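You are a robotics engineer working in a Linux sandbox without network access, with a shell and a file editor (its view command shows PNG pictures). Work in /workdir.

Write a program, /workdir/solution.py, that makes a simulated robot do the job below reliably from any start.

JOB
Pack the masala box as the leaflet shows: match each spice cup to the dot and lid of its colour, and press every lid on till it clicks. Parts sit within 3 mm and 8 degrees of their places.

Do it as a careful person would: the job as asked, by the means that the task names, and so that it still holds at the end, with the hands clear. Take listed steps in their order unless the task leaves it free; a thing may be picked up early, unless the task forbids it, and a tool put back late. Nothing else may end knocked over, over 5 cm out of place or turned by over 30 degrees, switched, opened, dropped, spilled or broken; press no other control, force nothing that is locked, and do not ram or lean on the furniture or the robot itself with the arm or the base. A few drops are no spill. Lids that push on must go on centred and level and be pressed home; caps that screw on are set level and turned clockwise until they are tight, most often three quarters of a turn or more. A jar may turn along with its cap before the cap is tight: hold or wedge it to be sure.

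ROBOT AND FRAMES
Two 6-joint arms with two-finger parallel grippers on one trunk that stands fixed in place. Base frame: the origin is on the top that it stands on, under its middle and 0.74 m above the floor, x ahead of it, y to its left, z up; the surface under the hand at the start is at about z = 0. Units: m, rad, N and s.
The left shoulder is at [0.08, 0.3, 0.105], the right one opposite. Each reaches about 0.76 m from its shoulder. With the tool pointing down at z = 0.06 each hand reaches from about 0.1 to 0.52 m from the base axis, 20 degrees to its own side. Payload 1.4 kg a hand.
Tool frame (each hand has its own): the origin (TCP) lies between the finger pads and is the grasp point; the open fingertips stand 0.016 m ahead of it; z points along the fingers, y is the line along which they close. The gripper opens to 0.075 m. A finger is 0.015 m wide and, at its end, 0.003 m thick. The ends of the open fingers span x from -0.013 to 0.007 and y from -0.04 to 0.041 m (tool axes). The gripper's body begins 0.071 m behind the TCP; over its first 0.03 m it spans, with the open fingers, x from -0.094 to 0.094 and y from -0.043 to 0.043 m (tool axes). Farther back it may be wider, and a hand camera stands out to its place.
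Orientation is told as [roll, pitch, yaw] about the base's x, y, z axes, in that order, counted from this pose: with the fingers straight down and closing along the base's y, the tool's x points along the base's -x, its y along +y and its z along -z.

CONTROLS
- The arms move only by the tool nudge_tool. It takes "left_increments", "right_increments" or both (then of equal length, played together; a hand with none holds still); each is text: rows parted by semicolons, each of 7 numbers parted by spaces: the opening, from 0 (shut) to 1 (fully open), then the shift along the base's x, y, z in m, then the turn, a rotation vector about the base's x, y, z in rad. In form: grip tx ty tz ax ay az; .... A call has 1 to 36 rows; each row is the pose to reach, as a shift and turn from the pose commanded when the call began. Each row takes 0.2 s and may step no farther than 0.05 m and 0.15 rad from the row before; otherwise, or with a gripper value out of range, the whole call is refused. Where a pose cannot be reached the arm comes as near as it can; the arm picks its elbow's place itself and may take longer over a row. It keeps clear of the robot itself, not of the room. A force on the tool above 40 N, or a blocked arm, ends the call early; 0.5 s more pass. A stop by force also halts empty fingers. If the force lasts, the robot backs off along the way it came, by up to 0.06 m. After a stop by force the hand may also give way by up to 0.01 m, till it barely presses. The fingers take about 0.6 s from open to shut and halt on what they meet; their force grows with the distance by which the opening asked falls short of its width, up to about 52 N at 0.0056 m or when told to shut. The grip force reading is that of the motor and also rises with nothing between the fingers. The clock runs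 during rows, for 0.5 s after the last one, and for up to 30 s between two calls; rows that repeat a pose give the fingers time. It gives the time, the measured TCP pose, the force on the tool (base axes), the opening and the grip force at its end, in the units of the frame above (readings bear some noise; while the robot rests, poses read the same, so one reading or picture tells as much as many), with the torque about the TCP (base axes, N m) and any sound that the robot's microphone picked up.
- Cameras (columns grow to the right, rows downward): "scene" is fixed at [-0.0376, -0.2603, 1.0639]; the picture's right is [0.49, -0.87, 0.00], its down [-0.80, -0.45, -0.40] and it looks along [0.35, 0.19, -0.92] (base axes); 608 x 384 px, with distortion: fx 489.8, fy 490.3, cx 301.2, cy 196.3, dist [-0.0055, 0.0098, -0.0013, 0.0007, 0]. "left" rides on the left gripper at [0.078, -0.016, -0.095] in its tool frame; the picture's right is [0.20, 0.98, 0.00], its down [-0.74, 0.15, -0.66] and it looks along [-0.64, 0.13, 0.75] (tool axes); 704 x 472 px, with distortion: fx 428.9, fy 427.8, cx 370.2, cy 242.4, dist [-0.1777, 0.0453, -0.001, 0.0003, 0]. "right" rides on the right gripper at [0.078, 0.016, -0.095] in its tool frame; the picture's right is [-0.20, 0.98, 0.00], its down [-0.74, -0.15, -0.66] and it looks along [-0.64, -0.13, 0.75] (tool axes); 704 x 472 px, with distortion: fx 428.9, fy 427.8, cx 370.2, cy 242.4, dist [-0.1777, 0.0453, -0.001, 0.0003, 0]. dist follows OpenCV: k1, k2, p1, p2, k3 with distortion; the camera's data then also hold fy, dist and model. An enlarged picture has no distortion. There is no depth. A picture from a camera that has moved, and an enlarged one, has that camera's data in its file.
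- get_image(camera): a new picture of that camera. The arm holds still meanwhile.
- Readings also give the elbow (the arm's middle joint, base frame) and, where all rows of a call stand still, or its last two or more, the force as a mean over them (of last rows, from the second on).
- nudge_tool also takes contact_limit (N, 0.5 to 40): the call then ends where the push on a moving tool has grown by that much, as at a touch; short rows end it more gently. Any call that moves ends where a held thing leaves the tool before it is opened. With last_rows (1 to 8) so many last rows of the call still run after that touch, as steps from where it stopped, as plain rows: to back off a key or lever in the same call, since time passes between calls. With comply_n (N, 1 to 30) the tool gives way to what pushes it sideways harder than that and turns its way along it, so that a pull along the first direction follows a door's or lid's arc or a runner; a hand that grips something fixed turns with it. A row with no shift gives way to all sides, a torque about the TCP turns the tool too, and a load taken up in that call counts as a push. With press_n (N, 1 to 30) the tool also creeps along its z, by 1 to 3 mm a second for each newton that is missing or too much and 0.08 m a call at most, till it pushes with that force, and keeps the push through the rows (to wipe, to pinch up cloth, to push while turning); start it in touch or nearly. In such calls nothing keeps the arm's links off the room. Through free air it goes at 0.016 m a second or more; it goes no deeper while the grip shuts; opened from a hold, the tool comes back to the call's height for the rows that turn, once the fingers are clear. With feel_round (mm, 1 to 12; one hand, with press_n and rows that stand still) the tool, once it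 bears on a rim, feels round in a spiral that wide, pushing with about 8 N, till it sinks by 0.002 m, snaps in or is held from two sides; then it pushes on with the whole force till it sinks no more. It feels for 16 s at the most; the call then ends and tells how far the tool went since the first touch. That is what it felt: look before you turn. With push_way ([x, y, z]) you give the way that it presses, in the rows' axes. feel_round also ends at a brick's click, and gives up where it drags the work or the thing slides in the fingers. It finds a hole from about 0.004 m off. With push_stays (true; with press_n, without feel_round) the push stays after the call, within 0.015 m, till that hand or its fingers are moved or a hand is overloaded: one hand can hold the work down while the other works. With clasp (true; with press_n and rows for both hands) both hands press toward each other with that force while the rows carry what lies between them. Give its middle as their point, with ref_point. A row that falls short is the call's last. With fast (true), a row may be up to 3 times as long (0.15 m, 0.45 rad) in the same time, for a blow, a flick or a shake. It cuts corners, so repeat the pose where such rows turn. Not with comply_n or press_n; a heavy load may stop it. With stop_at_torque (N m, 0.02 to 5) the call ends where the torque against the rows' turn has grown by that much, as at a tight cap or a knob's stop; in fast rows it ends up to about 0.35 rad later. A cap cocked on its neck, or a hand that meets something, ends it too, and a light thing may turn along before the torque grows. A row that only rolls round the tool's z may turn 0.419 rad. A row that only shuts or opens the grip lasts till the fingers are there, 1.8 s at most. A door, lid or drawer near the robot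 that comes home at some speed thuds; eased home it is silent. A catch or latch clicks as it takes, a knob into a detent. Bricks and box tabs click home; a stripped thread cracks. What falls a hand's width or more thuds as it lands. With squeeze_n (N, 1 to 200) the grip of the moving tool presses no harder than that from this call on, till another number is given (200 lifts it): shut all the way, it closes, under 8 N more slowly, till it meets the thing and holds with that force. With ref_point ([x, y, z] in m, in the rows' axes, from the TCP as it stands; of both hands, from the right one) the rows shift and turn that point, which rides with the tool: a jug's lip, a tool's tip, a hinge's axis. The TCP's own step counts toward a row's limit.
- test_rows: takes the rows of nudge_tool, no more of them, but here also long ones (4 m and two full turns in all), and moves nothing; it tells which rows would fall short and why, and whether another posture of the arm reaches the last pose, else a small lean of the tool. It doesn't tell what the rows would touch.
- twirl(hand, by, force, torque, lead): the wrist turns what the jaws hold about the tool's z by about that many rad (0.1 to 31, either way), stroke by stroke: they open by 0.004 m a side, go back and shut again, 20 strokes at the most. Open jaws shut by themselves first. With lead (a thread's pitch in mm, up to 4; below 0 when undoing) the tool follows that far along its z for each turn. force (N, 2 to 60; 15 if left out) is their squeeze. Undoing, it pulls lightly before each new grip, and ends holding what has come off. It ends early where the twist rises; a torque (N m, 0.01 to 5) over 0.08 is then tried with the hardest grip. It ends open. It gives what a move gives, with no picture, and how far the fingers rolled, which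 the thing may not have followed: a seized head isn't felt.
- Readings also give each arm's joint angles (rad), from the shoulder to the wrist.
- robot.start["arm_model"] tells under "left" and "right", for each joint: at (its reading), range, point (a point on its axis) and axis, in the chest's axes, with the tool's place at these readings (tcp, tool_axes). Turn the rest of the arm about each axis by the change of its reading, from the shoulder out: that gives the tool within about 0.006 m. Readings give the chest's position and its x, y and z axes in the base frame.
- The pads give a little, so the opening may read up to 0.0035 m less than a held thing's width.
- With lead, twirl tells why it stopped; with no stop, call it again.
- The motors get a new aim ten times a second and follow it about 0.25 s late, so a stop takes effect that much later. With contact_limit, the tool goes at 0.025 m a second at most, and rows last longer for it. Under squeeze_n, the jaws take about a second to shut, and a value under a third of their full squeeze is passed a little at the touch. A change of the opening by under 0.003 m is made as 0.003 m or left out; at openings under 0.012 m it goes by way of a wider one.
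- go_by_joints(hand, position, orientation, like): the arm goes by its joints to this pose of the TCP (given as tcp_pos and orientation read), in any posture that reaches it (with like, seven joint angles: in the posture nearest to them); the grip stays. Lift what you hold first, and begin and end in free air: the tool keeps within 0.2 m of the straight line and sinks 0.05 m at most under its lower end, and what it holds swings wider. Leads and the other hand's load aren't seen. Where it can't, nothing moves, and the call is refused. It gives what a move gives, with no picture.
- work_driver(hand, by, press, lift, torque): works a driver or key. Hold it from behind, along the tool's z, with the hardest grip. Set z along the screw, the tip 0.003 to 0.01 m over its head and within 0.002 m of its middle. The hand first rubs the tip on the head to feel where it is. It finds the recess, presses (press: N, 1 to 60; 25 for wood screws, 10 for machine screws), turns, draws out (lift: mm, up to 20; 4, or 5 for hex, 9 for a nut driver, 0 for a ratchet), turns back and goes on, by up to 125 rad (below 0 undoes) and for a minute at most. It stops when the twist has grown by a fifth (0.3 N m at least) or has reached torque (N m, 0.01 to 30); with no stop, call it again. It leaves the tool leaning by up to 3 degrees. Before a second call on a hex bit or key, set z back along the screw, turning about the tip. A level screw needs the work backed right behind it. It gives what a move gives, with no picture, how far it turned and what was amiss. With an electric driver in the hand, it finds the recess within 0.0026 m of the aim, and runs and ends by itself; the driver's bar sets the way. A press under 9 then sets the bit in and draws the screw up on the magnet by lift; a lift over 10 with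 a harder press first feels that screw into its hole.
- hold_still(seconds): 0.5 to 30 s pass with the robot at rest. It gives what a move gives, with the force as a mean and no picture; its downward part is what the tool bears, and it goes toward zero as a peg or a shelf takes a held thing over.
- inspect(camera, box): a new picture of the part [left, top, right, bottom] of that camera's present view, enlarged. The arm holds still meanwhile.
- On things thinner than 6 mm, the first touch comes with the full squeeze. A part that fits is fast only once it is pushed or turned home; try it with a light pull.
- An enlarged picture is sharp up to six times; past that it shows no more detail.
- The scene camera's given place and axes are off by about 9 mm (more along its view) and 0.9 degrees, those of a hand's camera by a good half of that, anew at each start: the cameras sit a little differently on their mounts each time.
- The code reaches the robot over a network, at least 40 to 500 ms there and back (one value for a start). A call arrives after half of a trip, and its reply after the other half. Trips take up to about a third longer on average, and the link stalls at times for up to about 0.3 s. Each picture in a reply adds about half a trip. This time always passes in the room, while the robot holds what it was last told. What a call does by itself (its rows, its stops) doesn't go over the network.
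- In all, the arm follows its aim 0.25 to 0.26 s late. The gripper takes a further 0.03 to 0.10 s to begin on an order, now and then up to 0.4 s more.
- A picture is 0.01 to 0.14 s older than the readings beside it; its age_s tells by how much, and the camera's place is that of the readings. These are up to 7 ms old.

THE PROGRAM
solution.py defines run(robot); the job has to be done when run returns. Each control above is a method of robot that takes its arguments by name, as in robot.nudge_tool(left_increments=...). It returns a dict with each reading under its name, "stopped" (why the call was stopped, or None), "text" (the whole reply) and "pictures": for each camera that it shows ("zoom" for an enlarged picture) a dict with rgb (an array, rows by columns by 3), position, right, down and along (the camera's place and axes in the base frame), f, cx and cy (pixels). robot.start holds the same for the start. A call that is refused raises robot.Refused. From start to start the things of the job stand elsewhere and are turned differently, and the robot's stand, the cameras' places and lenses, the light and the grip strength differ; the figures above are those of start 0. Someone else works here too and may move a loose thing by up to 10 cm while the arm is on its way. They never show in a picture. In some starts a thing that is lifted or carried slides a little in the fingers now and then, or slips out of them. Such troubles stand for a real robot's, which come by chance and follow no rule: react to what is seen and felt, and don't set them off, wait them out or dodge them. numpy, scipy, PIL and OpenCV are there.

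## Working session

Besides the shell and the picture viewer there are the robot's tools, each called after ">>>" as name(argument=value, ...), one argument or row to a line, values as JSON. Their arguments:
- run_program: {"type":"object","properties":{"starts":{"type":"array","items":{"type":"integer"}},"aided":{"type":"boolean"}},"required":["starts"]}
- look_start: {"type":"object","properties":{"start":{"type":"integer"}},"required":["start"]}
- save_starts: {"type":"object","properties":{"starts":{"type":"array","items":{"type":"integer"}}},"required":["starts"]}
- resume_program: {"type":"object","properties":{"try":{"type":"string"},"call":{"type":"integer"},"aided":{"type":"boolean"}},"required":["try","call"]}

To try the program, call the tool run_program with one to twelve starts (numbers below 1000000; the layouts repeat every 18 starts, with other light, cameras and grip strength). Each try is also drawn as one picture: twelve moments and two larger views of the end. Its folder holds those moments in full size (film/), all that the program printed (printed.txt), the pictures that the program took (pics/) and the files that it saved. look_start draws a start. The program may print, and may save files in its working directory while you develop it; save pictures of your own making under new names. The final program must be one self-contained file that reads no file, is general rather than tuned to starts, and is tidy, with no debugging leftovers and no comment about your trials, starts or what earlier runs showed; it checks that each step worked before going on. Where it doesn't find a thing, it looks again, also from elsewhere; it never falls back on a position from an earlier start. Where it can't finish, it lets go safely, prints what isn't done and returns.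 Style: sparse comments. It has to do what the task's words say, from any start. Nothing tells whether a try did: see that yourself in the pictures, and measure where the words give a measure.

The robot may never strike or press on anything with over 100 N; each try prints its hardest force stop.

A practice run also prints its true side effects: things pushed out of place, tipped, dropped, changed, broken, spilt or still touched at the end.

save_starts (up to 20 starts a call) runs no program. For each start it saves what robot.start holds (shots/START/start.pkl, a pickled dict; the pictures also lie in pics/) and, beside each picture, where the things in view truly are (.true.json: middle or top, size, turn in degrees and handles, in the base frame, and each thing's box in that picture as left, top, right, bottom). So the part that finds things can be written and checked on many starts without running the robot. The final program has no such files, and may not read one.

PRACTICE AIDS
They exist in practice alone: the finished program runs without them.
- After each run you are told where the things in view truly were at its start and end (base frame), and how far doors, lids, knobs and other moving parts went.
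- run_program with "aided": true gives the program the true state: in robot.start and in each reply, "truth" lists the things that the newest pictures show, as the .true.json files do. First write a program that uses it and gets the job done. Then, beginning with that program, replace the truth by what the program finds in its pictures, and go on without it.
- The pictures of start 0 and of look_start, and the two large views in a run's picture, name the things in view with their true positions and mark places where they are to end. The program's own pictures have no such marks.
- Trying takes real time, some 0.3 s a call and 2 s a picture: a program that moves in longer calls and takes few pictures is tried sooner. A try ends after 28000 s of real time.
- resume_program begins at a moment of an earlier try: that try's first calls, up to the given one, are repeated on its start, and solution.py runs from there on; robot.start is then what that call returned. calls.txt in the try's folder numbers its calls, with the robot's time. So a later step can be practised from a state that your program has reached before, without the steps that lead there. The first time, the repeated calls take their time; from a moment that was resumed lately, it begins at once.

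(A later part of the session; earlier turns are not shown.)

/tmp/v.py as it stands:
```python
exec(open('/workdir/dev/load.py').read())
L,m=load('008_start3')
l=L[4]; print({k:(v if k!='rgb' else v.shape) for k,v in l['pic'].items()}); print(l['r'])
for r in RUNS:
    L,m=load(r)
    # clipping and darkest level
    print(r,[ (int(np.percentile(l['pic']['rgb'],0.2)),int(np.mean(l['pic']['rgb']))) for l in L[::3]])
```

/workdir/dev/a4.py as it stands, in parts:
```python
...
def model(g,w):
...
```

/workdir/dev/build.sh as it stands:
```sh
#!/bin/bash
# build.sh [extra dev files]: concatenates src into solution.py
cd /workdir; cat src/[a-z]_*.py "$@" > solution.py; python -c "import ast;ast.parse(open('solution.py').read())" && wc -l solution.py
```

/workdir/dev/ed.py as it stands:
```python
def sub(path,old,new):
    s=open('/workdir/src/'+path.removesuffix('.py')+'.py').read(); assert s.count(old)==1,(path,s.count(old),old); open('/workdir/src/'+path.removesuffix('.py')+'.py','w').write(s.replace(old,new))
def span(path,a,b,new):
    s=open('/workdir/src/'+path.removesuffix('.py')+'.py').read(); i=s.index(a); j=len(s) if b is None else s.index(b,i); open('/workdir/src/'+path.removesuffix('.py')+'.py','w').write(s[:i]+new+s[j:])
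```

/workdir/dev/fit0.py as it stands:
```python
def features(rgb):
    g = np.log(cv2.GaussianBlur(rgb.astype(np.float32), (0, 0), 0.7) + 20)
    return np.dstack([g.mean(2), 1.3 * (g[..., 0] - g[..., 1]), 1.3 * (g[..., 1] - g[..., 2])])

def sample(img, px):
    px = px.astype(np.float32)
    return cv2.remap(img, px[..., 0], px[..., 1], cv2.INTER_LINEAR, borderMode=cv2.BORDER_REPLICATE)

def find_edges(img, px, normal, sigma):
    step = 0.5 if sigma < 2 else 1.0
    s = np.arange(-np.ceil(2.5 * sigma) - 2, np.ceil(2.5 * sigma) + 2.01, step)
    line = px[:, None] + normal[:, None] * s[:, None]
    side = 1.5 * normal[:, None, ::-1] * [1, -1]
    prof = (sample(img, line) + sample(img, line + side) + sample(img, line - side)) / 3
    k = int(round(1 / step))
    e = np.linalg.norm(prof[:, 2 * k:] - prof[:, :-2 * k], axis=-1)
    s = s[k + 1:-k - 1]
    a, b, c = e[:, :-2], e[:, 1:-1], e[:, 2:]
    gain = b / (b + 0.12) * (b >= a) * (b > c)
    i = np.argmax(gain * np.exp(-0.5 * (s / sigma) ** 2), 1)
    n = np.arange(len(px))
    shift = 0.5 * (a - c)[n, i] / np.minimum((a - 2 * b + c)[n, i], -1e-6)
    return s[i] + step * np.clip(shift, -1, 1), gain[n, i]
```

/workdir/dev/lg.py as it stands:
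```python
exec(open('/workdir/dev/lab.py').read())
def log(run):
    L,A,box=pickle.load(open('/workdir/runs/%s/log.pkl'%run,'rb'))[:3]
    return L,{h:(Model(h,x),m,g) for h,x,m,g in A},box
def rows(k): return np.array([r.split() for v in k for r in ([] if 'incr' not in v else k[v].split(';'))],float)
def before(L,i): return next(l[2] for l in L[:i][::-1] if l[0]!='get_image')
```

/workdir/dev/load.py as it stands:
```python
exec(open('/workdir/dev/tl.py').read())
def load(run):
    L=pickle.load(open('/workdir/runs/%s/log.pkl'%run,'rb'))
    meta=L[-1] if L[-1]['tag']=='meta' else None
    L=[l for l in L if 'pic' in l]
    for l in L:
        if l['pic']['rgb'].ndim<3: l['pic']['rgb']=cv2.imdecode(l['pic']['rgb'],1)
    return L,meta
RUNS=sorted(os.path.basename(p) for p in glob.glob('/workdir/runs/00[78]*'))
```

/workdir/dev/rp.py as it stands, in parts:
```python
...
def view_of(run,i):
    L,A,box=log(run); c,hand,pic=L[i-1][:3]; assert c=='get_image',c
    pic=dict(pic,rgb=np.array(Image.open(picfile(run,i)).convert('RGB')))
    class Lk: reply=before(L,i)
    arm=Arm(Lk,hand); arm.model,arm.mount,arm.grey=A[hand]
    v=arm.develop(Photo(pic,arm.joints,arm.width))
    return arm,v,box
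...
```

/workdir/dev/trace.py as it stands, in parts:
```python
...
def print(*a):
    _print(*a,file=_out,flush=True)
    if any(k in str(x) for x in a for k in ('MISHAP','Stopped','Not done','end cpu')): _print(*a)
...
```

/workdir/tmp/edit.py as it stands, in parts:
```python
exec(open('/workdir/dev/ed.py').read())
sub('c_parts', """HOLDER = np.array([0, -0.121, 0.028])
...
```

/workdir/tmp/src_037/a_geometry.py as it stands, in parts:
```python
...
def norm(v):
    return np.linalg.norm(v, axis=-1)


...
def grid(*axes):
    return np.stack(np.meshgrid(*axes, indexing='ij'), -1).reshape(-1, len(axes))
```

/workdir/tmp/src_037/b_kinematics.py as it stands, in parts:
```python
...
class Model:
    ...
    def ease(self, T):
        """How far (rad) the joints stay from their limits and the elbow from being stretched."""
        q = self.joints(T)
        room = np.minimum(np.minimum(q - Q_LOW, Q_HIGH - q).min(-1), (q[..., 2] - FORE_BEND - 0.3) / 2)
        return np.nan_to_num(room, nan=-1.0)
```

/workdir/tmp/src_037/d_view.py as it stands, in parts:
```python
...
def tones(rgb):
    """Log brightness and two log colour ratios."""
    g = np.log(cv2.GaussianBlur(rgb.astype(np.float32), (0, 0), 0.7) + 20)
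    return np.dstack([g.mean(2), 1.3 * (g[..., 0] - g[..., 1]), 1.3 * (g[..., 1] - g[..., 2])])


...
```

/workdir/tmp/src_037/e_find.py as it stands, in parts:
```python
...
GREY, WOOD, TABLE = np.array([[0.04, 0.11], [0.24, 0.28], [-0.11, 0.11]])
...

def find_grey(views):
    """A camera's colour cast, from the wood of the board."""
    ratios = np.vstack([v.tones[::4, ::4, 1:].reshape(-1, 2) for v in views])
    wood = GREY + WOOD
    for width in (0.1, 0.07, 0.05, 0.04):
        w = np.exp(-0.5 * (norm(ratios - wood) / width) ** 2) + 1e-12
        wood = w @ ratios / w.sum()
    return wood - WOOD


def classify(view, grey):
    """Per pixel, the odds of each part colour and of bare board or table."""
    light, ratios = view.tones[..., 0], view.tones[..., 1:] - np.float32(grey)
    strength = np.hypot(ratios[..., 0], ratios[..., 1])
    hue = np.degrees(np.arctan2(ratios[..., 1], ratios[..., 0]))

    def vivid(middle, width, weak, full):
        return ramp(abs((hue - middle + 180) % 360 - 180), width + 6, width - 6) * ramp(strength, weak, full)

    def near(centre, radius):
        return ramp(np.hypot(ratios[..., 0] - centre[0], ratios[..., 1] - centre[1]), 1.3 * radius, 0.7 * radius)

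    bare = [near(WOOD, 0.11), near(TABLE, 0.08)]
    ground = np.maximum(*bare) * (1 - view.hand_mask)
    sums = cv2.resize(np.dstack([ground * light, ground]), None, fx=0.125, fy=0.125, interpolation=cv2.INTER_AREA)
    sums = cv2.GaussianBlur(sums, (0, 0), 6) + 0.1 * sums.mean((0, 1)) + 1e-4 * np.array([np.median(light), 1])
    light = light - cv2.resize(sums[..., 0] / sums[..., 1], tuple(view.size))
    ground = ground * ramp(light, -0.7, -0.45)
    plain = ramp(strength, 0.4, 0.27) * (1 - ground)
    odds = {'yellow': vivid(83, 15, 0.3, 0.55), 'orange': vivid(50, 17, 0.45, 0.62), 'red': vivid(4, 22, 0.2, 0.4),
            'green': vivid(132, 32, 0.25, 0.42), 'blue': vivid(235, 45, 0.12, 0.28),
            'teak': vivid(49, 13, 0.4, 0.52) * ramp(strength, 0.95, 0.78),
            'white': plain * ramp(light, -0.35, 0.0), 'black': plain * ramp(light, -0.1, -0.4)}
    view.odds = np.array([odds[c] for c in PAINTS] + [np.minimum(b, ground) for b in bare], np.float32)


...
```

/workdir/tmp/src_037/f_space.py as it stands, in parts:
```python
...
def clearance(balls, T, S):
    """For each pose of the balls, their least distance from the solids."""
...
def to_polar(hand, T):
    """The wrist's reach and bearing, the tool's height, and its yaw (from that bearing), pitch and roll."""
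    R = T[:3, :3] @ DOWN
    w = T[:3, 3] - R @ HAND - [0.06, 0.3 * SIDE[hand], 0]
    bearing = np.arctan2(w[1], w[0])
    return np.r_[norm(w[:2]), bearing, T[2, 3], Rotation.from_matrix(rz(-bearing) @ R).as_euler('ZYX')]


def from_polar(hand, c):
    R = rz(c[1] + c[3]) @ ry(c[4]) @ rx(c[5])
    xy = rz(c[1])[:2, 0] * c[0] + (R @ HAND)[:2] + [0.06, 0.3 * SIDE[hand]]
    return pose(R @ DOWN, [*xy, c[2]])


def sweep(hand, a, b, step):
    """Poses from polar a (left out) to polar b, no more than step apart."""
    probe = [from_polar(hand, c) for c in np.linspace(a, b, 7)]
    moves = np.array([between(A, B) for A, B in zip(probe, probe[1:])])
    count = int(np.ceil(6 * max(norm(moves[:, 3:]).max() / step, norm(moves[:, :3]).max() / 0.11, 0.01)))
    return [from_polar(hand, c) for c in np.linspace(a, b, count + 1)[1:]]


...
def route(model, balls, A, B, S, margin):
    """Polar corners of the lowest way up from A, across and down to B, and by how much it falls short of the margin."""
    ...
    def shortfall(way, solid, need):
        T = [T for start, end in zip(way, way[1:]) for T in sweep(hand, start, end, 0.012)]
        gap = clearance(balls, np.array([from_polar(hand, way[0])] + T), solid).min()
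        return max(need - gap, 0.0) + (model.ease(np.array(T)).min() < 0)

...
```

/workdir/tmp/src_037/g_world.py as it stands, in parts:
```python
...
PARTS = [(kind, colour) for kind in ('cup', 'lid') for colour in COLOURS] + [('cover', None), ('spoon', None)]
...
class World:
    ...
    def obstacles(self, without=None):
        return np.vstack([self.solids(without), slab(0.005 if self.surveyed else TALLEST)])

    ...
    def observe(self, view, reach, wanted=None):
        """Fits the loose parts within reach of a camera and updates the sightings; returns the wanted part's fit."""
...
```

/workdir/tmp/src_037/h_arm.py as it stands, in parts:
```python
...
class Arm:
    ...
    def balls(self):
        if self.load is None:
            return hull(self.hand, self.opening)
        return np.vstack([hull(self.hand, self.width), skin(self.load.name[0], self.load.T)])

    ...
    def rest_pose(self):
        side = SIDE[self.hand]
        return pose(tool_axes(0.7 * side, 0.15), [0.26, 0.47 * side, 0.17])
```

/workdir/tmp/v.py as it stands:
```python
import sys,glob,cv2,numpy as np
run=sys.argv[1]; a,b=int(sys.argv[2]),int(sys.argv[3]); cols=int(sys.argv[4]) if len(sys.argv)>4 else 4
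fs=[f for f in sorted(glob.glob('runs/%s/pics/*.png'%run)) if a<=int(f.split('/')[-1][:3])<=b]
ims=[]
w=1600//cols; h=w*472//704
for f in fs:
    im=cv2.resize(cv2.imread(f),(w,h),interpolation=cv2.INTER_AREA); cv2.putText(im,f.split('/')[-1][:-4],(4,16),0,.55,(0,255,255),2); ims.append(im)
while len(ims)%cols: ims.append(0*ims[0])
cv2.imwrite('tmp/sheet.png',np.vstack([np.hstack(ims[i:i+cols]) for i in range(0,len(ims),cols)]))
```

View /workdir/tmp/sheet.png

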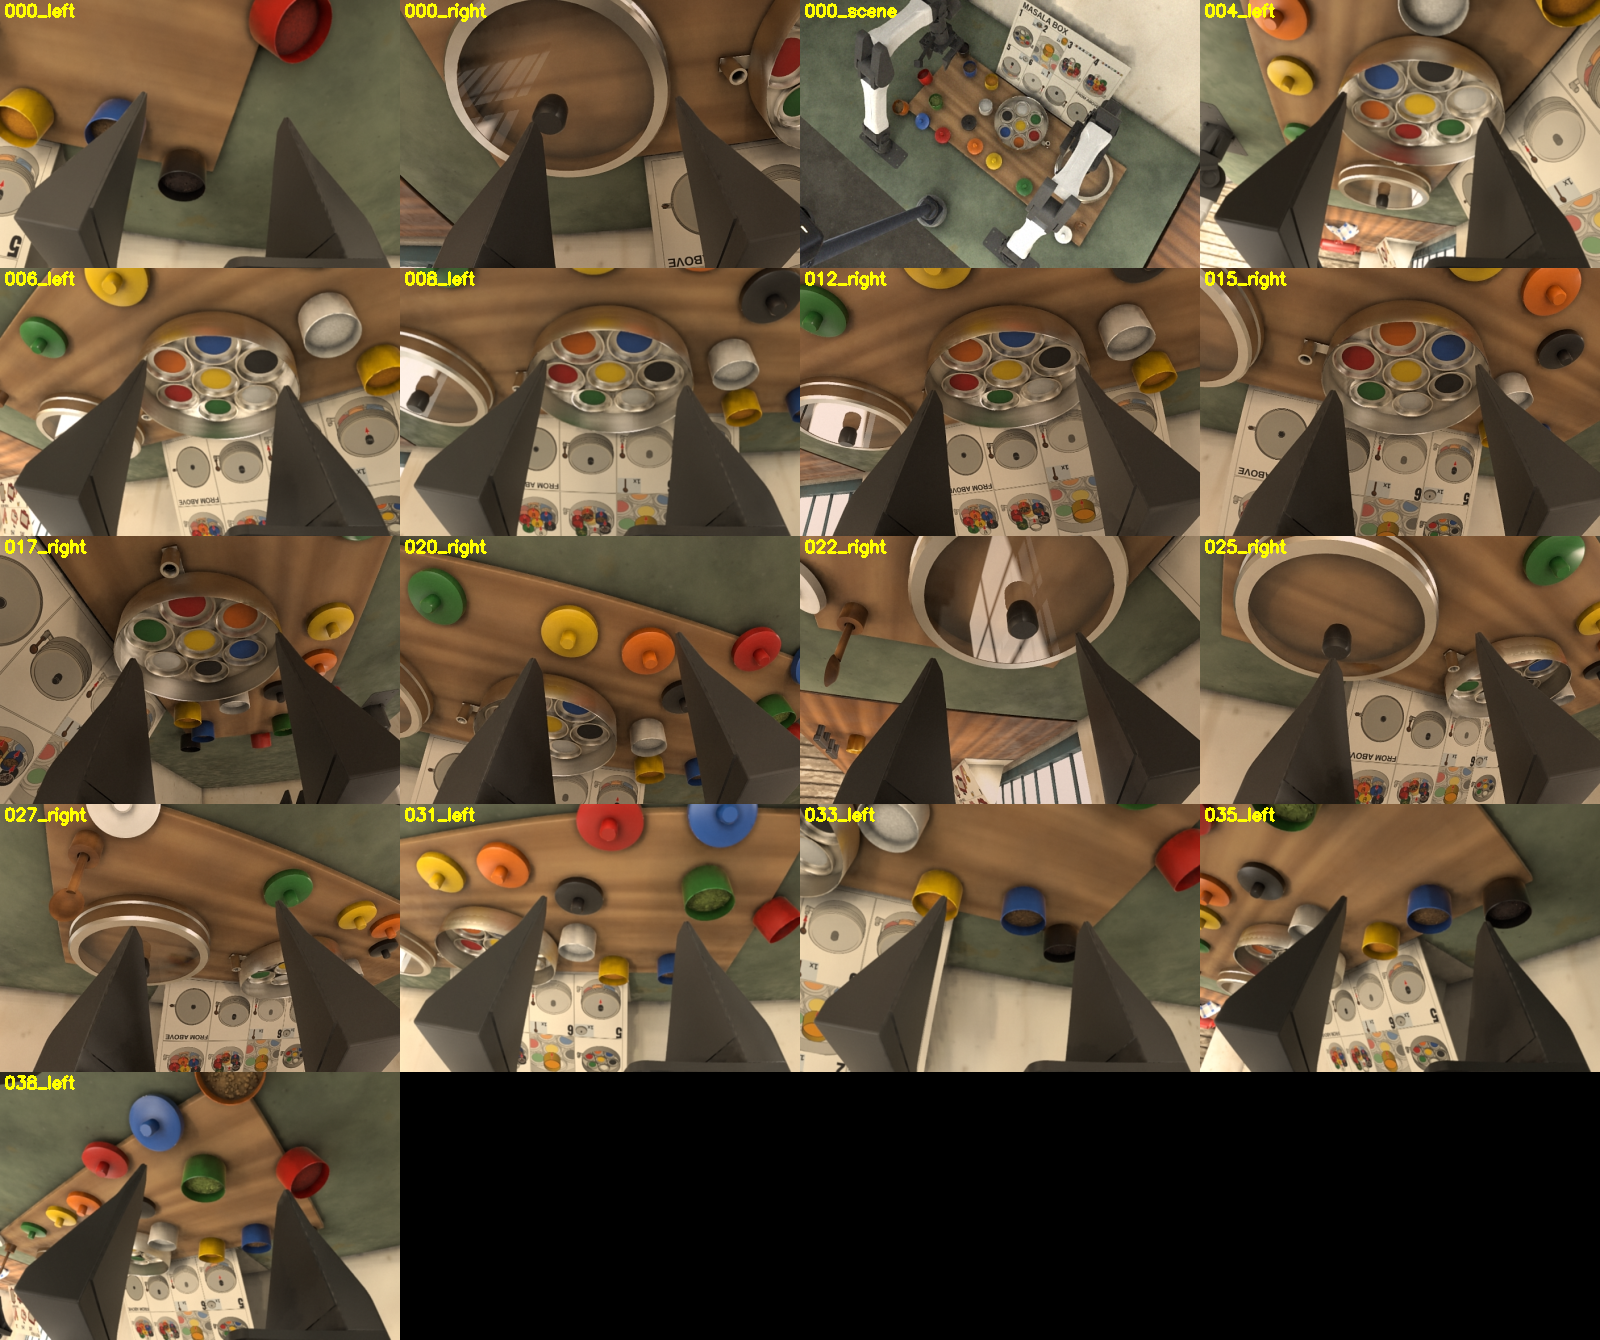

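```bash
cd /workdir && cat dev/lab.py; cat > dev/ev14.py <<'EOF'
exec(open('/workdir/dev/rp.py').read())
import sys
out=[]
for run in sorted(glob.glob('/workdir/runs/0[1-9][0-9]_*')):
    run=os.path.basename(run)
    if int(run[:3])<17: continue
    fs=sorted(glob.glob('/workdir/runs/%s/pics/*.png'%run))
    if not any('000_scene' in f for f in fs): continue
    for hand in ('left','right','scene'):
        mine=[f for f in fs if f.endswith(hand+'.png') and (hand=='scene')==os.path.basename(f).startswith('000')][:4]
        if hand!='scene' and len(mine)<4: continue
        t=np.vstack([tones(np.array(Image.open(f).convert('RGB')))[::4,::4].reshape(-1,3) for f in mine])
        out.append((run,hand,t.astype(np.float16)))
pickle.dump(out,open('/workdir/tmp/tones.pkl','wb')); print(len(out))
EOF
python dev/ev14.py
```

```text
# camera pose of every picture from the upright things and the box dots
exec(open('/workdir/dev/load.py').read())
for f in sorted(glob.glob('/workdir/src/[a-z]_*.py')): exec(compile(open(f).read(),f,'exec'))
NAME=dict(turmeric='yellow',chilli='red',fennel='green',salt='white',mustard='black',cumin='blue',coriander='orange')
def things(run):
    st=int(run.split('start')[1]); out={}
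    L,m=load(run); lids=[]
    for t in m['things']:
        n=t['name']
        if n.endswith(' cup'): out['cup',NAME[n.split()[0]]]=t
        elif n=='masala box lid': out['cover',None]=t
        elif n=='spice spoon': out['spoon',None]=t
    full=max([l['truth'] for l in L],key=lambda T:sum(t['name']=='spice cup lid' for t in T))
    lids=[t for t in full if t['name']=='spice cup lid']
    if len(lids)<7:
        import functools
        al=[t for t in m['things'] if t['name']=='spice cup lid']; key=lambda t:tuple(t['centre']); before=set()
        for l in L+[{'truth':json.load(open(f))} for f in []]:
            s=[key(t) for t in l['truth'] if t['name']=='spice cup lid']
            before|={(a,b) for i,a in enumerate(s) for b in s[i+1:]}
        lids=sorted(al,key=lambda t:sum((key(o),key(t)) in before for o in al)-sum((key(t),key(o)) in before for o in al))
        print(run,'sorted lids',len(lids))
    for c,t in zip(COLOURS,lids): out['lid',c]=t
    return L,m,out
328
```

```bash
cd /workdir && cat > dev/ev15.py <<'EOF'
exec(open('/workdir/dev/rp.py').read())
D=pickle.load(open('/workdir/tmp/tones.pkl','rb'))
def old(r):
    wood = GREY + WOOD
    for width in (0.1, 0.07, 0.05, 0.04):
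        w = np.exp(-0.5 * (norm(r - wood) / width) ** 2) + 1e-12
        wood = w @ r / w.sum()
    return wood - WOOD
def new(r):
    casts=GREY+grid(*[np.arange(-0.3,0.31,0.05)]*2)
    def share(p,width): return np.exp(-0.5*(norm(r-p)/width)**2)
    r0=r; r=r[::7]
    sc=[np.prod([share(c+o,0.06).mean() for o in (0,WOOD)]) for c in casts]
    wood=casts[np.argmax(sc)]+WOOD; r=r0
    for width in (0.06, 0.05, 0.04):
        w=share(wood,width)+1e-12; wood=w@r/w.sum()
    return wood-WOOD
G=[]
for run,hand,t in D:
    r=t[:,1:].astype(np.float32); a,b=old(r),new(r); G.append(b)
    if norm(a-b)>0.015: print(run,hand,a,b)
G=np.array(G); sc=np.array([h=='scene' for _,h,_ in D])
for m in (sc,~sc): print(G[m].mean(0),G[m].std(0),G[m].min(0),G[m].max(0))
EOF
python dev/ev15.py
```

```text
017_start20 scene [0.06 0.11] [0.07 0.13]
017_start30 scene [0.04 0.09] [0.05 0.11]
018_start38 scene [0.07 0.07] [0.06 0.09]
018_start42 right [0.08 0.16] [0.09 0.19]
018_start42 scene [0.11 0.09] [0.12 0.11]
018_start47 scene [-0.1  -0.03] [0.06 0.18]
018_start52 scene [0.1  0.07] [0.1  0.08]
019_start55 scene [-0.12 -0.05] [0.1  0.18]
019_start57 scene [0.03 0.08] [0.04 0.1 ]
019_start58 scene [0.1  0.14] [0.13 0.19]
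019_start60 left [0.11 0.17] [0.12 0.19]
019_start60 right [0.07 0.15] [0.08 0.16]
019_start66 scene [0.07 0.  ] [0.17 0.1 ]
019_start71 scene [0.03 0.11] [0.03 0.12]
019_start74 scene [0.1 0. ] [0.1  0.07]
019_start77 scene [0.06 0.07] [0.04 0.15]
020_start103 scene [0.12 0.05] [0.15 0.09]
020_start107 left [-0.02 -0.01] [0.19 0.23]
020_start107 scene [-0.07 -0.06] [0.18 0.21]
020_start108 scene [0.05 0.11] [0.04 0.15]
020_start109 scene [0.03 0.1 ] [0.04 0.12]
020_start110 scene [0.05 0.13] [0.08 0.15]
020_start111 scene [0.05 0.01] [0.05 0.03]
021_start2 scene [0.11 0.1 ] [0.1  0.16]
022_start203 scene [-0.1  -0.05] [-0.14 -0.08]
022_start206 scene [0.1  0.04] [0.11 0.15]
022_start211 scene [0.07 0.14] [0.08 0.18]
022_start212 scene [0.15 0.05] [0.11 0.16]
030_start302 scene [0.06 0.02] [-0.16 -0.07]
030_start303 scene [0.08 0.15] [0.11 0.18]
030_start306 scene [-0.07 -0.03] [0.22 0.2 ]
030_start307 scene [0.05 0.04] [0.05 0.07]
030_start310 scene [0.09 0.07] [0.07 0.1 ]
035_start401 scene [0.1  0.11] [0.1  0.13]
035_start403 scene [0.07 0.11] [0.05 0.12]
035_start412 scene [0.12 0.04] [0.11 0.1 ]
036_start415 scene [-0.1  -0.06] [0.13 0.09]
036_start418 scene [0.05 0.05] [0.06 0.1 ]
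036_start419 scene [0.12 0.15] [0.13 0.16]
036_start420 scene [0.05 0.12] [0.05 0.14]
038_start415 scene [-0.1  -0.06] [0.13 0.09]
038_start428 scene [-0.05  0.06] [0.1  0.23]
038_start432 right [-0.05 -0.  ] [0.16 0.2 ]
038_start433 scene [0.05 0.02] [0.05 0.08]
[0.07 0.1 ] [0.05 0.05] [-0.16 -0.08] [0.22 0.23]
[0.06 0.12] [0.04 0.04] [-0.07  0.04] [0.19 0.23]
```

```bash
cd /workdir && python - <<'EOF'
exec(open('dev/ed.py').read())
span('e_find.py','def find_grey(views):','def classify(', '''def find_grey(views):
    """A camera's colour cast: roughly from grey things, board and table together, then finely from the board."""
    ratios = np.vstack([v.tones[::6, ::6, 1:].reshape(-1, 2) for v in views])

    def near(centre, width):
        return np.exp(-0.5 * (norm(ratios - centre) / width) ** 2) + 1e-12

    casts = GREY + grid(*[np.arange(-0.25, 0.26, 0.05)] * 2)
    wood = WOOD + max(casts, key=lambda cast: np.prod([near(cast + tone, 0.06).mean() for tone in (0, WOOD, TABLE)]))
    for width in (0.07, 0.05, 0.04):
        wood = np.average(ratios, 0, near(wood, width))
    return wood - WOOD


''')
EOF
cat dev/ed.py; sed -n 1,32p src/e_find.py
cat > dev/ev15.py <<'EOF'
exec(open('/workdir/dev/rp.py').read())
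D=pickle.load(open('/workdir/tmp/tones.pkl','rb'))
def old(r):
    wood = GREY + WOOD
    for width in (0.1, 0.07, 0.05, 0.04):
        w = np.exp(-0.5 * (norm(r - wood) / width) ** 2) + 1e-12
        wood = w @ r / w.sum()
    return wood - WOOD
G=[]
for run,hand,t in D:
    class V: tones=np.repeat(np.repeat(t[::2,None].astype(np.float32),6,0),1,1)
    r=t[:,1:].astype(np.float32); a,b=old(r),find_grey([V]); G.append(b)
    if norm(a-b)>0.04: print(run,hand,a,b)
G=np.array(G); sc=np.array([h=='scene' for _,h,_ in D])
for m in (sc,~sc): print(G[m].mean(0),G[m].std(0),G[m].min(0),G[m].max(0))
EOF
python dev/ev15.py
```

```text
def sub(path,old,new):
    s=open('/workdir/src/'+path.removesuffix('.py')+'.py').read(); assert s.count(old)==1,(path,s.count(old),old); open('/workdir/src/'+path.removesuffix('.py')+'.py','w').write(s.replace(old,new))
def span(path,a,b,new):
    s=open('/workdir/src/'+path.removesuffix('.py')+'.py').read(); i=s.index(a); j=len(s) if b is None else s.index(b,i); open('/workdir/src/'+path.removesuffix('.py')+'.py','w').write(s[:i]+new+s[j:])
# ---------------------------------------------------------------- finding things

Outline = namedtuple('Outline', 'pts px normal colour trust seen')
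Fit = namedtuple('Fit', 'T quality seen proof info', defaults=(0.0, 0.0, 0.0, None))
NOTHING = np.zeros((0, 11))
GREY, WOOD, TABLE = np.array([[0.04, 0.11], [0.24, 0.28], [-0.11, 0.11]])
SURFACES = [(len(PAINTS), BOARD), (len(PAINTS) + 1, 0.0)]


def ramp(x, zero, one):
    return np.clip((x - zero) / (one - zero), 0, 1)


def find_grey(views):
    """A camera's colour cast: roughly from grey things, board and table together, then finely from the board."""
    ratios = np.vstack([v.tones[::6, ::6, 1:].reshape(-1, 2) for v in views])

    def near(centre, width):
        return np.exp(-0.5 * (norm(ratios - centre) / width) ** 2) + 1e-12

    casts = GREY + grid(*[np.arange(-0.25, 0.26, 0.05)] * 2)
    wood = WOOD + max(casts, key=lambda cast: np.prod([near(cast + tone, 0.06).mean() for tone in (0, WOOD, TABLE)]))
    for width in (0.07, 0.05, 0.04):
        wood = np.average(ratios, 0, near(wood, width))
    return wood - WOOD


def classify(view, grey):
    """Per pixel, the odds of each part colour and of bare board or table."""
    light, ratios = view.tones[..., 0], view.tones[..., 1:] - np.float32(grey)
    strength = np.hypot(ratios[..., 0], ratios[..., 1])
    hue = np.degrees(np.arctan2(ratios[..., 1], ratios[..., 0]))
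018_start47 scene [-0.1  -0.03] [0.06 0.17]
019_start55 scene [-0.12 -0.05] [0.11 0.18]
019_start58 scene [0.1  0.14] [0.13 0.19]
019_start66 scene [0.07 0.  ] [0.17 0.1 ]
019_start74 scene [0.1 0. ] [0.1  0.05]
019_start77 scene [0.06 0.07] [0.04 0.14]
020_start103 scene [0.12 0.05] [0.15 0.09]
020_start107 left [-0.02 -0.01] [0.19 0.22]
020_start107 scene [-0.07 -0.06] [0.18 0.2 ]
021_start2 scene [0.11 0.1 ] [0.1  0.16]
021_start5 scene [-0.09 -0.04] [0.17 0.15]
022_start203 scene [-0.1  -0.05] [0.12 0.12]
022_start206 scene [0.1  0.04] [0.11 0.15]
022_start212 scene [0.15 0.05] [0.11 0.15]
030_start302 scene [0.06 0.02] [0.13 0.14]
030_start303 scene [0.08 0.15] [0.11 0.18]
030_start306 scene [-0.07 -0.03] [0.22 0.2 ]
035_start412 scene [0.12 0.04] [0.11 0.09]
036_start415 scene [-0.1  -0.06] [0.16 0.1 ]
038_start415 scene [-0.1  -0.06] [0.16 0.1 ]
038_start428 scene [-0.05  0.06] [0.1  0.23]
038_start432 right [-0.05 -0.  ] [0.16 0.21]
038_start433 scene [0.05 0.02] [0.05 0.07]
[0.07 0.11] [0.04 0.04] [-0.01 -0.  ] [0.22 0.23]
[0.06 0.12] [0.04 0.04] [-0.07  0.04] [0.19 0.22]
```

```bash
cd /workdir && python - <<'EOF'
exec(open('/workdir/dev/rp.py').read())
run='038_start432'
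L,A,box=log(run)
w=World(box)
for i,l in enumerate(L[:32]):
    if l[0]=='get_image':
        arm,v,_=view_of(run,i+1)
        if arm.hand=='right': classify(v,np.array([.16,.21]))
        w.observe(v,.5)
for n in PARTS: print(n, (w.loose[n][:3,3]*1e3).round() if n in w.loose else None, [round(s.proof,2) for s in w.sightings if s.name==n])
EOF
grep -n -B16 -A3 "no free way" runs/038_start434/trace.txt | cut -c1-190 | head -40; grep -n -A14 "no free way" runs/038_start434/trace.txt | cut -c1-190 | tail -18
```

```text
('cup', 'yellow') [492. 111.   7.] [0.33, 0.26, 0.4, 2.68, 1.76, 0.31]
('cup', 'red') [348. 333.   9.] [0.56, 0.41, 1.43]
('cup', 'green') [299. 236.  10.] [0.37, 1.3, 0.92]
('cup', 'white') [396.  73.  12.] [0.22, 1.53, 1.32]
('cup', 'black') [530. 290.  10.] [0.7]
('cup', 'blue') [482. 216.   9.] [0.48, 1.79, 1.45, 1.24, 1.24, 0.5]
('cup', 'orange') None [0.36]
('lid', 'yellow') [259. -71.  13.] [2.35, 1.46, 0.39, 0.25, 0.61, 0.4]
('lid', 'red') [218. 138.  11.] [1.88, 0.28]
('lid', 'green') [ 252. -213.   12.] [2.2, 0.51]
('lid', 'white') [ 211. -408.   12.] [0.45]
('lid', 'black') [315.  92.  12.] [1.88, 0.35]
('lid', 'blue') [215. 235.  11.] [1.22, 0.52]
('lid', 'orange') [260.  16.  11.] [0.05, 2.26]
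('cover', None) [ 421. -353.   12.] [5.86]
('spoon', None) [ 263. -432.   13.] [0.27, 0.27]
37- 264.1 #111 observe ('cup', 'red') ('q0.75 s1.00 p0.83', [343.3, 385.8, 8.2], 21)
38- 268.6 #114   settled [ 0.  -0.5  0.2] [-2.5  0.7  3.9]
39- 270.6 #115 {'squeeze_n': 25} None [] [2.1 2.6 1.2] w 51.5 21.5
40- 271.9 #117 load cup q0.70 s0.85 p0.55 pt [-0.6  0.9 11.4] lean [15.1 -3.5] w 51.5
41- 279.2 #120 load cup q0.73 s0.85 p0.50 pt [ 0.5  0.3 12.3] lean [15.5 -1.9] w 50.8
42- 279.2 box q0.70 s0.80 p0.48 2 [ 3.  -1.2  3.4  1.   0.4  0. ]
43- 280.8 #122 load cup q0.71 s0.85 p0.45 pt [ 0.5  0.3 12.3] lean [15.6 -1.7] w 50.8
44- 280.8 box q0.64 s1.00 p0.59 4 [-0.1 -3.  -5.4 -1.2 -2.4  1.3]
45- 282.0 #124 load cup q0.71 s0.85 p0.47 pt [ 0.6  0.3 12.2] lean [15.6 -1.7] w 50.8
46- 282.0 box q0.64 s1.00 p0.58 2 [ 2.6 -3.3  1.8 -0.5  0.4  0.4]
47- 287.4 #129   settled [-0.4 -0.2 -1.2] [ 1.2 -0.5 -2.2]
48- 288.6 #130 {'contact_limit': 12} None [] [ 4.4 -5.6  2. ] w 50.8 25.5
49- 288.6   lowered, left 0.4
50- 293.0 box q0.67 s1.00 p0.61 2 [ 3.1 -1.6 -0.9 -0.2  0.  -0.5]
51- 293.0 #134 SITS ('cup', 'red') q0.70 s0.96 p0.62 [-1.4 -0.4  0.6] tilt [-0.2  0.4 -0. ]
52- 293.0 PLAN ('cup', 'green') [433.5 215.5  11.7] t1 1.4 left [ 26.   0. -13.] None
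53: 293.0 #134 MISHAP ('cup', 'green') there is no free way
54: 293.0 #134 MISHAP ('cup', 'green') there is no free way
55: 293.0 #134 MISHAP ('cup', 'green') there is no free way
56: 293.0 #134 MISHAP ('cup', 'green') there is no free way
57: 293.0 #134 MISHAP ('cup', 'green') there is no free way
58: 293.0 #134 MISHAP ('cup', 'green') there is no free way
59: 293.0 #134 MISHAP ('cup', 'green') there is no free way
60: 293.0 #134 MISHAP ('cup', 'green') there is no free way
61: 293.0 #134 MISHAP ('cup', 'green') there is no free way
62: 293.0 #134 MISHAP ('cup', 'green') there is no free way
63- 293.0 PLAN ('cup', 'white') [361.9 135.6  14.1] t4 0.7 left [ 20.   0. -29.] None
64: 293.0 #134 MISHAP ('cup', 'white') there is no free way
65: 293.0 #134 MISHAP ('cup', 'white') there is no free way
66: 293.0 #134 MISHAP ('cup', 'white') there is no free way
67: 293.0 #134 MISHAP ('cup', 'white') there is no free way
68: 293.0 #134 MISHAP ('cup', 'white') there is no free way
69: 293.0 #134 MISHAP ('cup', 'white') there is no free way
70: 293.0 #134 MISHAP ('cup', 'white') there is no free way
71: 293.0 #134 MISHAP ('cup', 'white') there is no free way
72: 293.0 #134 MISHAP ('cup', 'white') there is no free way
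73: 293.0 #134 MISHAP ('cup', 'white') there is no free way
74- 293.0 PLAN ('cup', 'black') [474.  301.2  11.6] t2 0.3 left [13.  0.  0.] None
75- 326.9 #136 observe ('cup', 'black') ('q0.60 s1.00 p0.40', [474.0, 299.3, 12.3], 0)
76- 333.8 #141   settled [ 0.2 -0.1 -1.6] [-0.9  2.9  1.8]
70: 293.0 #134 MISHAP ('cup', 'white') there is no free way
71: 293.0 #134 MISHAP ('cup', 'white') there is no free way
72: 293.0 #134 MISHAP ('cup', 'white') there is no free way
73: 293.0 #134 MISHAP ('cup', 'white') there is no free way
74- 293.0 PLAN ('cup', 'black') [474.  301.2  11.6] t2 0.3 left [13.  0.  0.] None
75- 326.9 #136 observe ('cup', 'black') ('q0.60 s1.00 p0.40', [474.0, 299.3, 12.3], 0)
76- 333.8 #141   settled [ 0.2 -0.1 -1.6] [-0.9  2.9  1.8]
77- 335.9 #142 {'squeeze_n': 25} None [] [-3.8  0.   1.1] w 51.1 20.8
78- 337.1 #144 load cup q0.58 s0.79 p0.23 pt [ 0.5 -0.1 -2.3] lean [11.8 -0.1] w 51.1
79- 341.0 #146 load cup q0.63 s0.79 p0.36 pt [ 0.3  0.  -2.6] lean [13.   0.2] w 51.1
80- 341.0 box q0.62 s0.55 p2.03 5 [-2.  -0.3  3.6  2.5  1.8  0.7]
81- 342.5 #148 load cup q0.64 s0.79 p0.34 pt [ 0.4  0.  -2.7] lean [13.   0.2] w 51.1
82- 342.5 box q0.63 s0.54 p2.08 3 [-3.1  0.8  0.3 -0.8  0.   0.4]
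83- 347.9 #153   settled [-0.2  0.9 -1.2] [ 0.9 -1.1 -0.1]
84- 349.3 #154 {'contact_limit': 12} None [] [ 3.6 -2.4  1.2] w 51.1 20.7
85- 349.3   lowered, left 1.1
86- 353.1 box q0.71 s0.78 p0.55 3 [-4.  -1.5  1.5 -0.1 -0.3 -0.7]
87- 353.1 #158 SITS ('cup', 'black') q0.64 s0.92 p0.49 [0.2 0.8 0.6] tilt [0.4 0.2 0. ]
```

```bash
cd /workdir && cat > tmp/r434.py <<'EOF'
exec(open('/workdir/dev/rp.py').read())
run='038_start434'
L,A,box=log(run)
ST=pickle.load(open('/workdir/runs/%s/log.pkl'%run,'rb'))[3]
st=[s for s in ST if s[1]==134][-1]
w=World(st[2]); w.packed=st[3]|{('cup','red')}; w.loose={k:v for k,v in st[4].items() if k!=('cup','red')}; w.surveyed=True
arm,v,_=view_of(run,134)
print(arm.hand,arm.T,to_polar('left',arm.T),arm.model.ease(arm.T),arm.joints)
S=w.obstacles(); balls=arm.balls()
print('clear',[(k,round(float(clearance(balls,arm.T,S[k:k+1])),3)) for k in range(len(S)) if clearance(balls,arm.T,S[k:k+1])<.04])
way,short=route(arm.model,balls,arm.T,arm.rest_pose(),S,.022)
print(short); 
for c in way: print(c, arm.model.ease(from_polar('left',c)),clearance(balls,from_polar('left',c),S))
for a,b in zip(way,way[1:]):
    T=np.array(sweep('left',a,b,.012)); print(arm.model.ease(T).min(),clearance(balls,T,S).min())
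EOF
python tmp/r434.py; python tmp/v.py 038_start434 130 145 3
```

```text
left [[-0.96  0.01  0.28  0.37]
 [-0.01  1.   -0.04 -0.08]
 [-0.28 -0.04 -0.96  0.12]
 [ 0.    0.    0.    1.  ]] [ 0.48 -0.9   0.12  0.9  -0.29 -0.04] -0.029917765996016865 [0.89 0.92 0.48 1.51 1.75 0.86]
clear []
1.0
[ 0.48 -0.9   0.12  0.9  -0.29 -0.04] -0.029917765996016865 0.04815279045556993
[ 0.48 -0.9   0.12  0.9  -0.29 -0.04] -0.029917765996016865 0.04815279045556993
[ 0.28  0.7   0.17 -0.   -0.15  0.  ] 0.19407264874723973 0.14821651638680955
[ 0.28  0.7   0.17 -0.   -0.15  0.  ] 0.19407264874723973 0.14821651638680955
-0.029917765996016865 0.04815279045556993
0.0035695636794920993 0.0489658353581084
0.19407264874723973 0.14821651638680955
```

```bash
cd /workdir && python - <<'EOF'
exec(open('dev/ed.py').read())
sub('f_space.py',"return max(need - gap, 0.0) + (model.ease(np.array(T)).min() < 0)","return max(need - gap, 0.0) + (model.ease(np.array(T)).min() < min(ease[0] - 0.005, 0))")
EOF
python tmp/r434.py | tail -8; cat dev/slips.py | head -30; for r in 038_start424 038_start427 038_start428; do echo == $r; grep -n -B8 -A6 "MISHAP" runs/$r/trace.txt | cut -c1-190; done
```

```text
0.0
[ 0.48 -0.9   0.12  0.9  -0.29 -0.04] -0.029917765996016865 0.04815279045556993
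[ 0.48 -0.9   0.12  0.9  -0.29 -0.04] -0.029917765996016865 0.04815279045556993
[ 0.28  0.7   0.17 -0.   -0.15  0.  ] 0.19407264874723973 0.14821651638680955
[ 0.28  0.7   0.17 -0.   -0.15  0.  ] 0.19407264874723973 0.14821651638680955
-0.029917765996016865 0.04815279045556993
0.0035695636794920993 0.0489658353581084
0.19407264874723973 0.14821651638680955
exec(open('/workdir/dev/lg.py').read())
import sys,re
np.set_printoptions(precision=0,suppress=True,linewidth=170)
for d in sorted(glob.glob('/workdir/runs/%s_start*'%sys.argv[1])):
    if not os.path.exists(d+'/log.pkl'): continue
    t=open(d+'/trace.txt').read().split('\n'); L=None
    for j,l in enumerate(t):
        if 'slipped out' in l:
            L=L or pickle.load(open(d+'/log.pkl','rb'))[0]; i=int(re.search(r'#(\d+)',l).group(1)); c,k,r=L[i-1][:3]; h=[x for x in SIDE if x+'_increments' in k][0]
            g=next(x for x in L[:i][::-1] if x[0]!='get_image' and 'squeeze_n' in x[1])[2]
            nxt=next((x for x in t[j:] if 'PLAN' in x),'')
            print(os.path.basename(d),l.split('MISHAP')[1][:20],'grasp',np.array(g[h+'_tcp_pos'])*1e3,'slip',np.array(r[h+'_tcp_pos'])*1e3,'dt %.1f'%(r['clock']-g['clock']),r['stopped'] and r['stopped'][:16],'->',nxt[nxt.find(')')+1:][:32], [x for x in r['text'].split('\n') if x.startswith('heard')])
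== 038_start424
153- 414.1 #281 SITS ('lid', 'red') q0.70 s1.00 p0.78 [-0.1  0.6  0.6] tilt [-0.4 -0.  -0. ]
154- 414.1 PLAN ('lid', 'green') [ 262.6 -365.9   13.2] t0 1.2 right [ 13.   0. -18.] None
155- 416.9 #283 observe ('lid', 'green') ('q0.71 s1.00 p0.90', [262.3, -365.7, 12.8], 0)
156- 421.0 #286   settled [-0.5  0.8  0.1] [0.1 4.  3.7]
157- 422.6 #287 {'squeeze_n': 40} None [] [-2.1  0.2  0.6] w 13.5 32.3
158- 423.8 #289 load lid q0.64 s0.76 p0.57 pt [-0.9 -0.  -0.1] lean [13.1 -0. ] w 13.5
159- 427.7 #291 load lid q0.61 s0.76 p0.48 pt [-0.8 -0.2 -0.1] lean [12.8 -0.3] w 13.5
160- 427.7 box q0.26 s0.20 p-0.13 5 None
161: 427.7 #291 MISHAP ('lid', 'green') the box is not where it was
162- 427.7 #292 load lid q0.58 s0.76 p0.42 pt [-0.8 -0.2 -0.1] lean [13.1 -0.3] w 13.5
163- 430.5 #294 load lid q0.62 s0.76 p0.55 pt [-0.8 -0.1 -0.1] lean [13.  -0.2] w 13.5
164- 432.6 #296 load lid q0.66 s0.76 p0.59 pt [-0.8 -0.  -0.2] lean [13.2 -0.1] w 13.5
165- 434.8 #297 {'contact_limit': 12} None [] [ 0.6 -0.9  2.8] w 13.5 32.2
166- 434.8   lowered, left 0.9
167- 439.3 box q0.64 s0.95 p0.51 6 [ 3.4 -1.1  2.6  0.   1.  -0.5]
== 038_start427
94- 307.2 #184   settled [0.6 0.2 0.5] [ 0.9 -2.5 -2.1]
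95- 308.7 #185 {'contact_limit': 12} None [] [0.  0.9 1.1] w 51.2 22.3
96- 308.7   lowered, left 0.6
97- 312.7 box q0.63 s0.87 p0.53 6 [-1.1 -0.7  1.9 -0.   0.2  0.7]
98- 312.7 #189 SITS ('cup', 'blue') q0.63 s0.90 p0.48 [-1.1  0.7  0.7] tilt [0.4 0.5 0. ]
99- 315.2 PLAN ('cup', 'orange') [242.1 145.5  13.6] t0 2.9 right [13.  0. 68.] None
100- 318.4 #192 observe ('cup', 'orange') ('q0.64 s1.00 p0.62', [243.2, 146.9, 13.3], 2)
101- 325.8 #197   settled [-0.4 -1.2 -3. ] [-6.5  5.4 -0.2]
102: 325.8 #197 MISHAP ('cup', 'orange') the hand does not get there
103- 330.8 box q0.66 s0.96 p0.66 7 [ 0.1  0.5 -3.7 -0.5 -0.4  0.1]
104- 330.8 PLAN ('cup', 'orange') [243.1 146.   13.3] t0 3.1 right [20.  0. 98.] None
105- 334.7 #202 observe ('cup', 'orange') ('q0.66 s1.00 p0.65', [242.8, 146.3, 13.6], 0)
106- 339.6 #205   settled [-0.   0.4 -0.8] [-2.   4.1  4.7]
107- 341.7 #206 {'squeeze_n': 25} None [] [0.2 1.4 0.4] w 51.2 20.4
108- 343.0 #208 load cup q0.67 s0.78 p0.50 pt [-1.  -0.2 -1.6] lean [18.3 -0.3] w 51.2
== 038_start428
134- 388.9 box q0.74 s0.23 p0.20 8 [-1.7  5.6 -3.   0.   0.1  0.3]
135- 388.9 #253 SITS ('lid', 'yellow') q0.73 s1.00 p0.91 [-0.7  0.5 -0.1] tilt [ 0.1 -0.3  0. ]
136- 388.9 PLAN ('lid', 'red') [237.5 186.7  12.5] t0 2.1 right [20.  0. 70.] None
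137- 392.0 #255 observe ('lid', 'red') ('q0.72 s1.00 p0.95', [237.5, 187.6, 14.6], 0)
138- 397.5 #259   settled [0.  0.5 0.7] [-0.5 -1.1  1.6]
139- 399.1 #260 {'squeeze_n': 40} None [] [1.5 4.4 1.6] w 13.2 37.3
140- 400.4 #262 load lid q0.67 s0.81 p0.63 pt [2.7 0.  1.2] lean [20.2 -0. ] w 13.2
141- 402.6 #263 {} stopped in row 4 (right hand): the held thing left the tool; the commanded pose is now the measured one [] [ 0.2 -1.9  0.1] w 0.0 10.7
142: 402.6 #263 MISHAP ('lid', 'red') it slipped out of the fingers
143- 406.3 box q0.69 s0.93 p0.56 7 [ 0.1  3.7 -0.4  0.5 -0.7  0.6]
144- 410.2 #268 observe ('lid', 'red') ('q0.72 s1.00 p0.96', [233.4, 174.5, 13.0], 0)
145- 410.2 PLAN ('lid', 'red') [233.4 174.5  13. ] t0 1.9 right [ 20.   0. 100.] None
146- 413.3 #270 observe ('lid', 'red') ('q0.73 s1.00 p0.97', [234.7, 173.4, 12.9], 0)
147- 418.2 #274   settled [0.5 0.7 0.1] [ 2.6 -0.6  2.4]
148- 420.4 #275 {'squeeze_n': 40} None [] [-0.2  0.1  0. ] w 13.5 38.5
```

```bash
cd /workdir && rm -rf tmp/src_038 && cp -r src tmp/src_038 && python dev/slips.py '0*' | cut -c1-200; dev/build.sh dev/trace.py
```

```text
1863 solution.pyTraceback (most recent call last):
  File "/workdir/dev/slips.py", line 6, in <module>
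    t=open(d+'/trace.txt').read().split('\n'); L=None
      ~~~~^^^^^^^^^^^^^^^^
FileNotFoundError: [Errno 2] No such file or directory: '/workdir/runs/004_start9/trace.txt'
```

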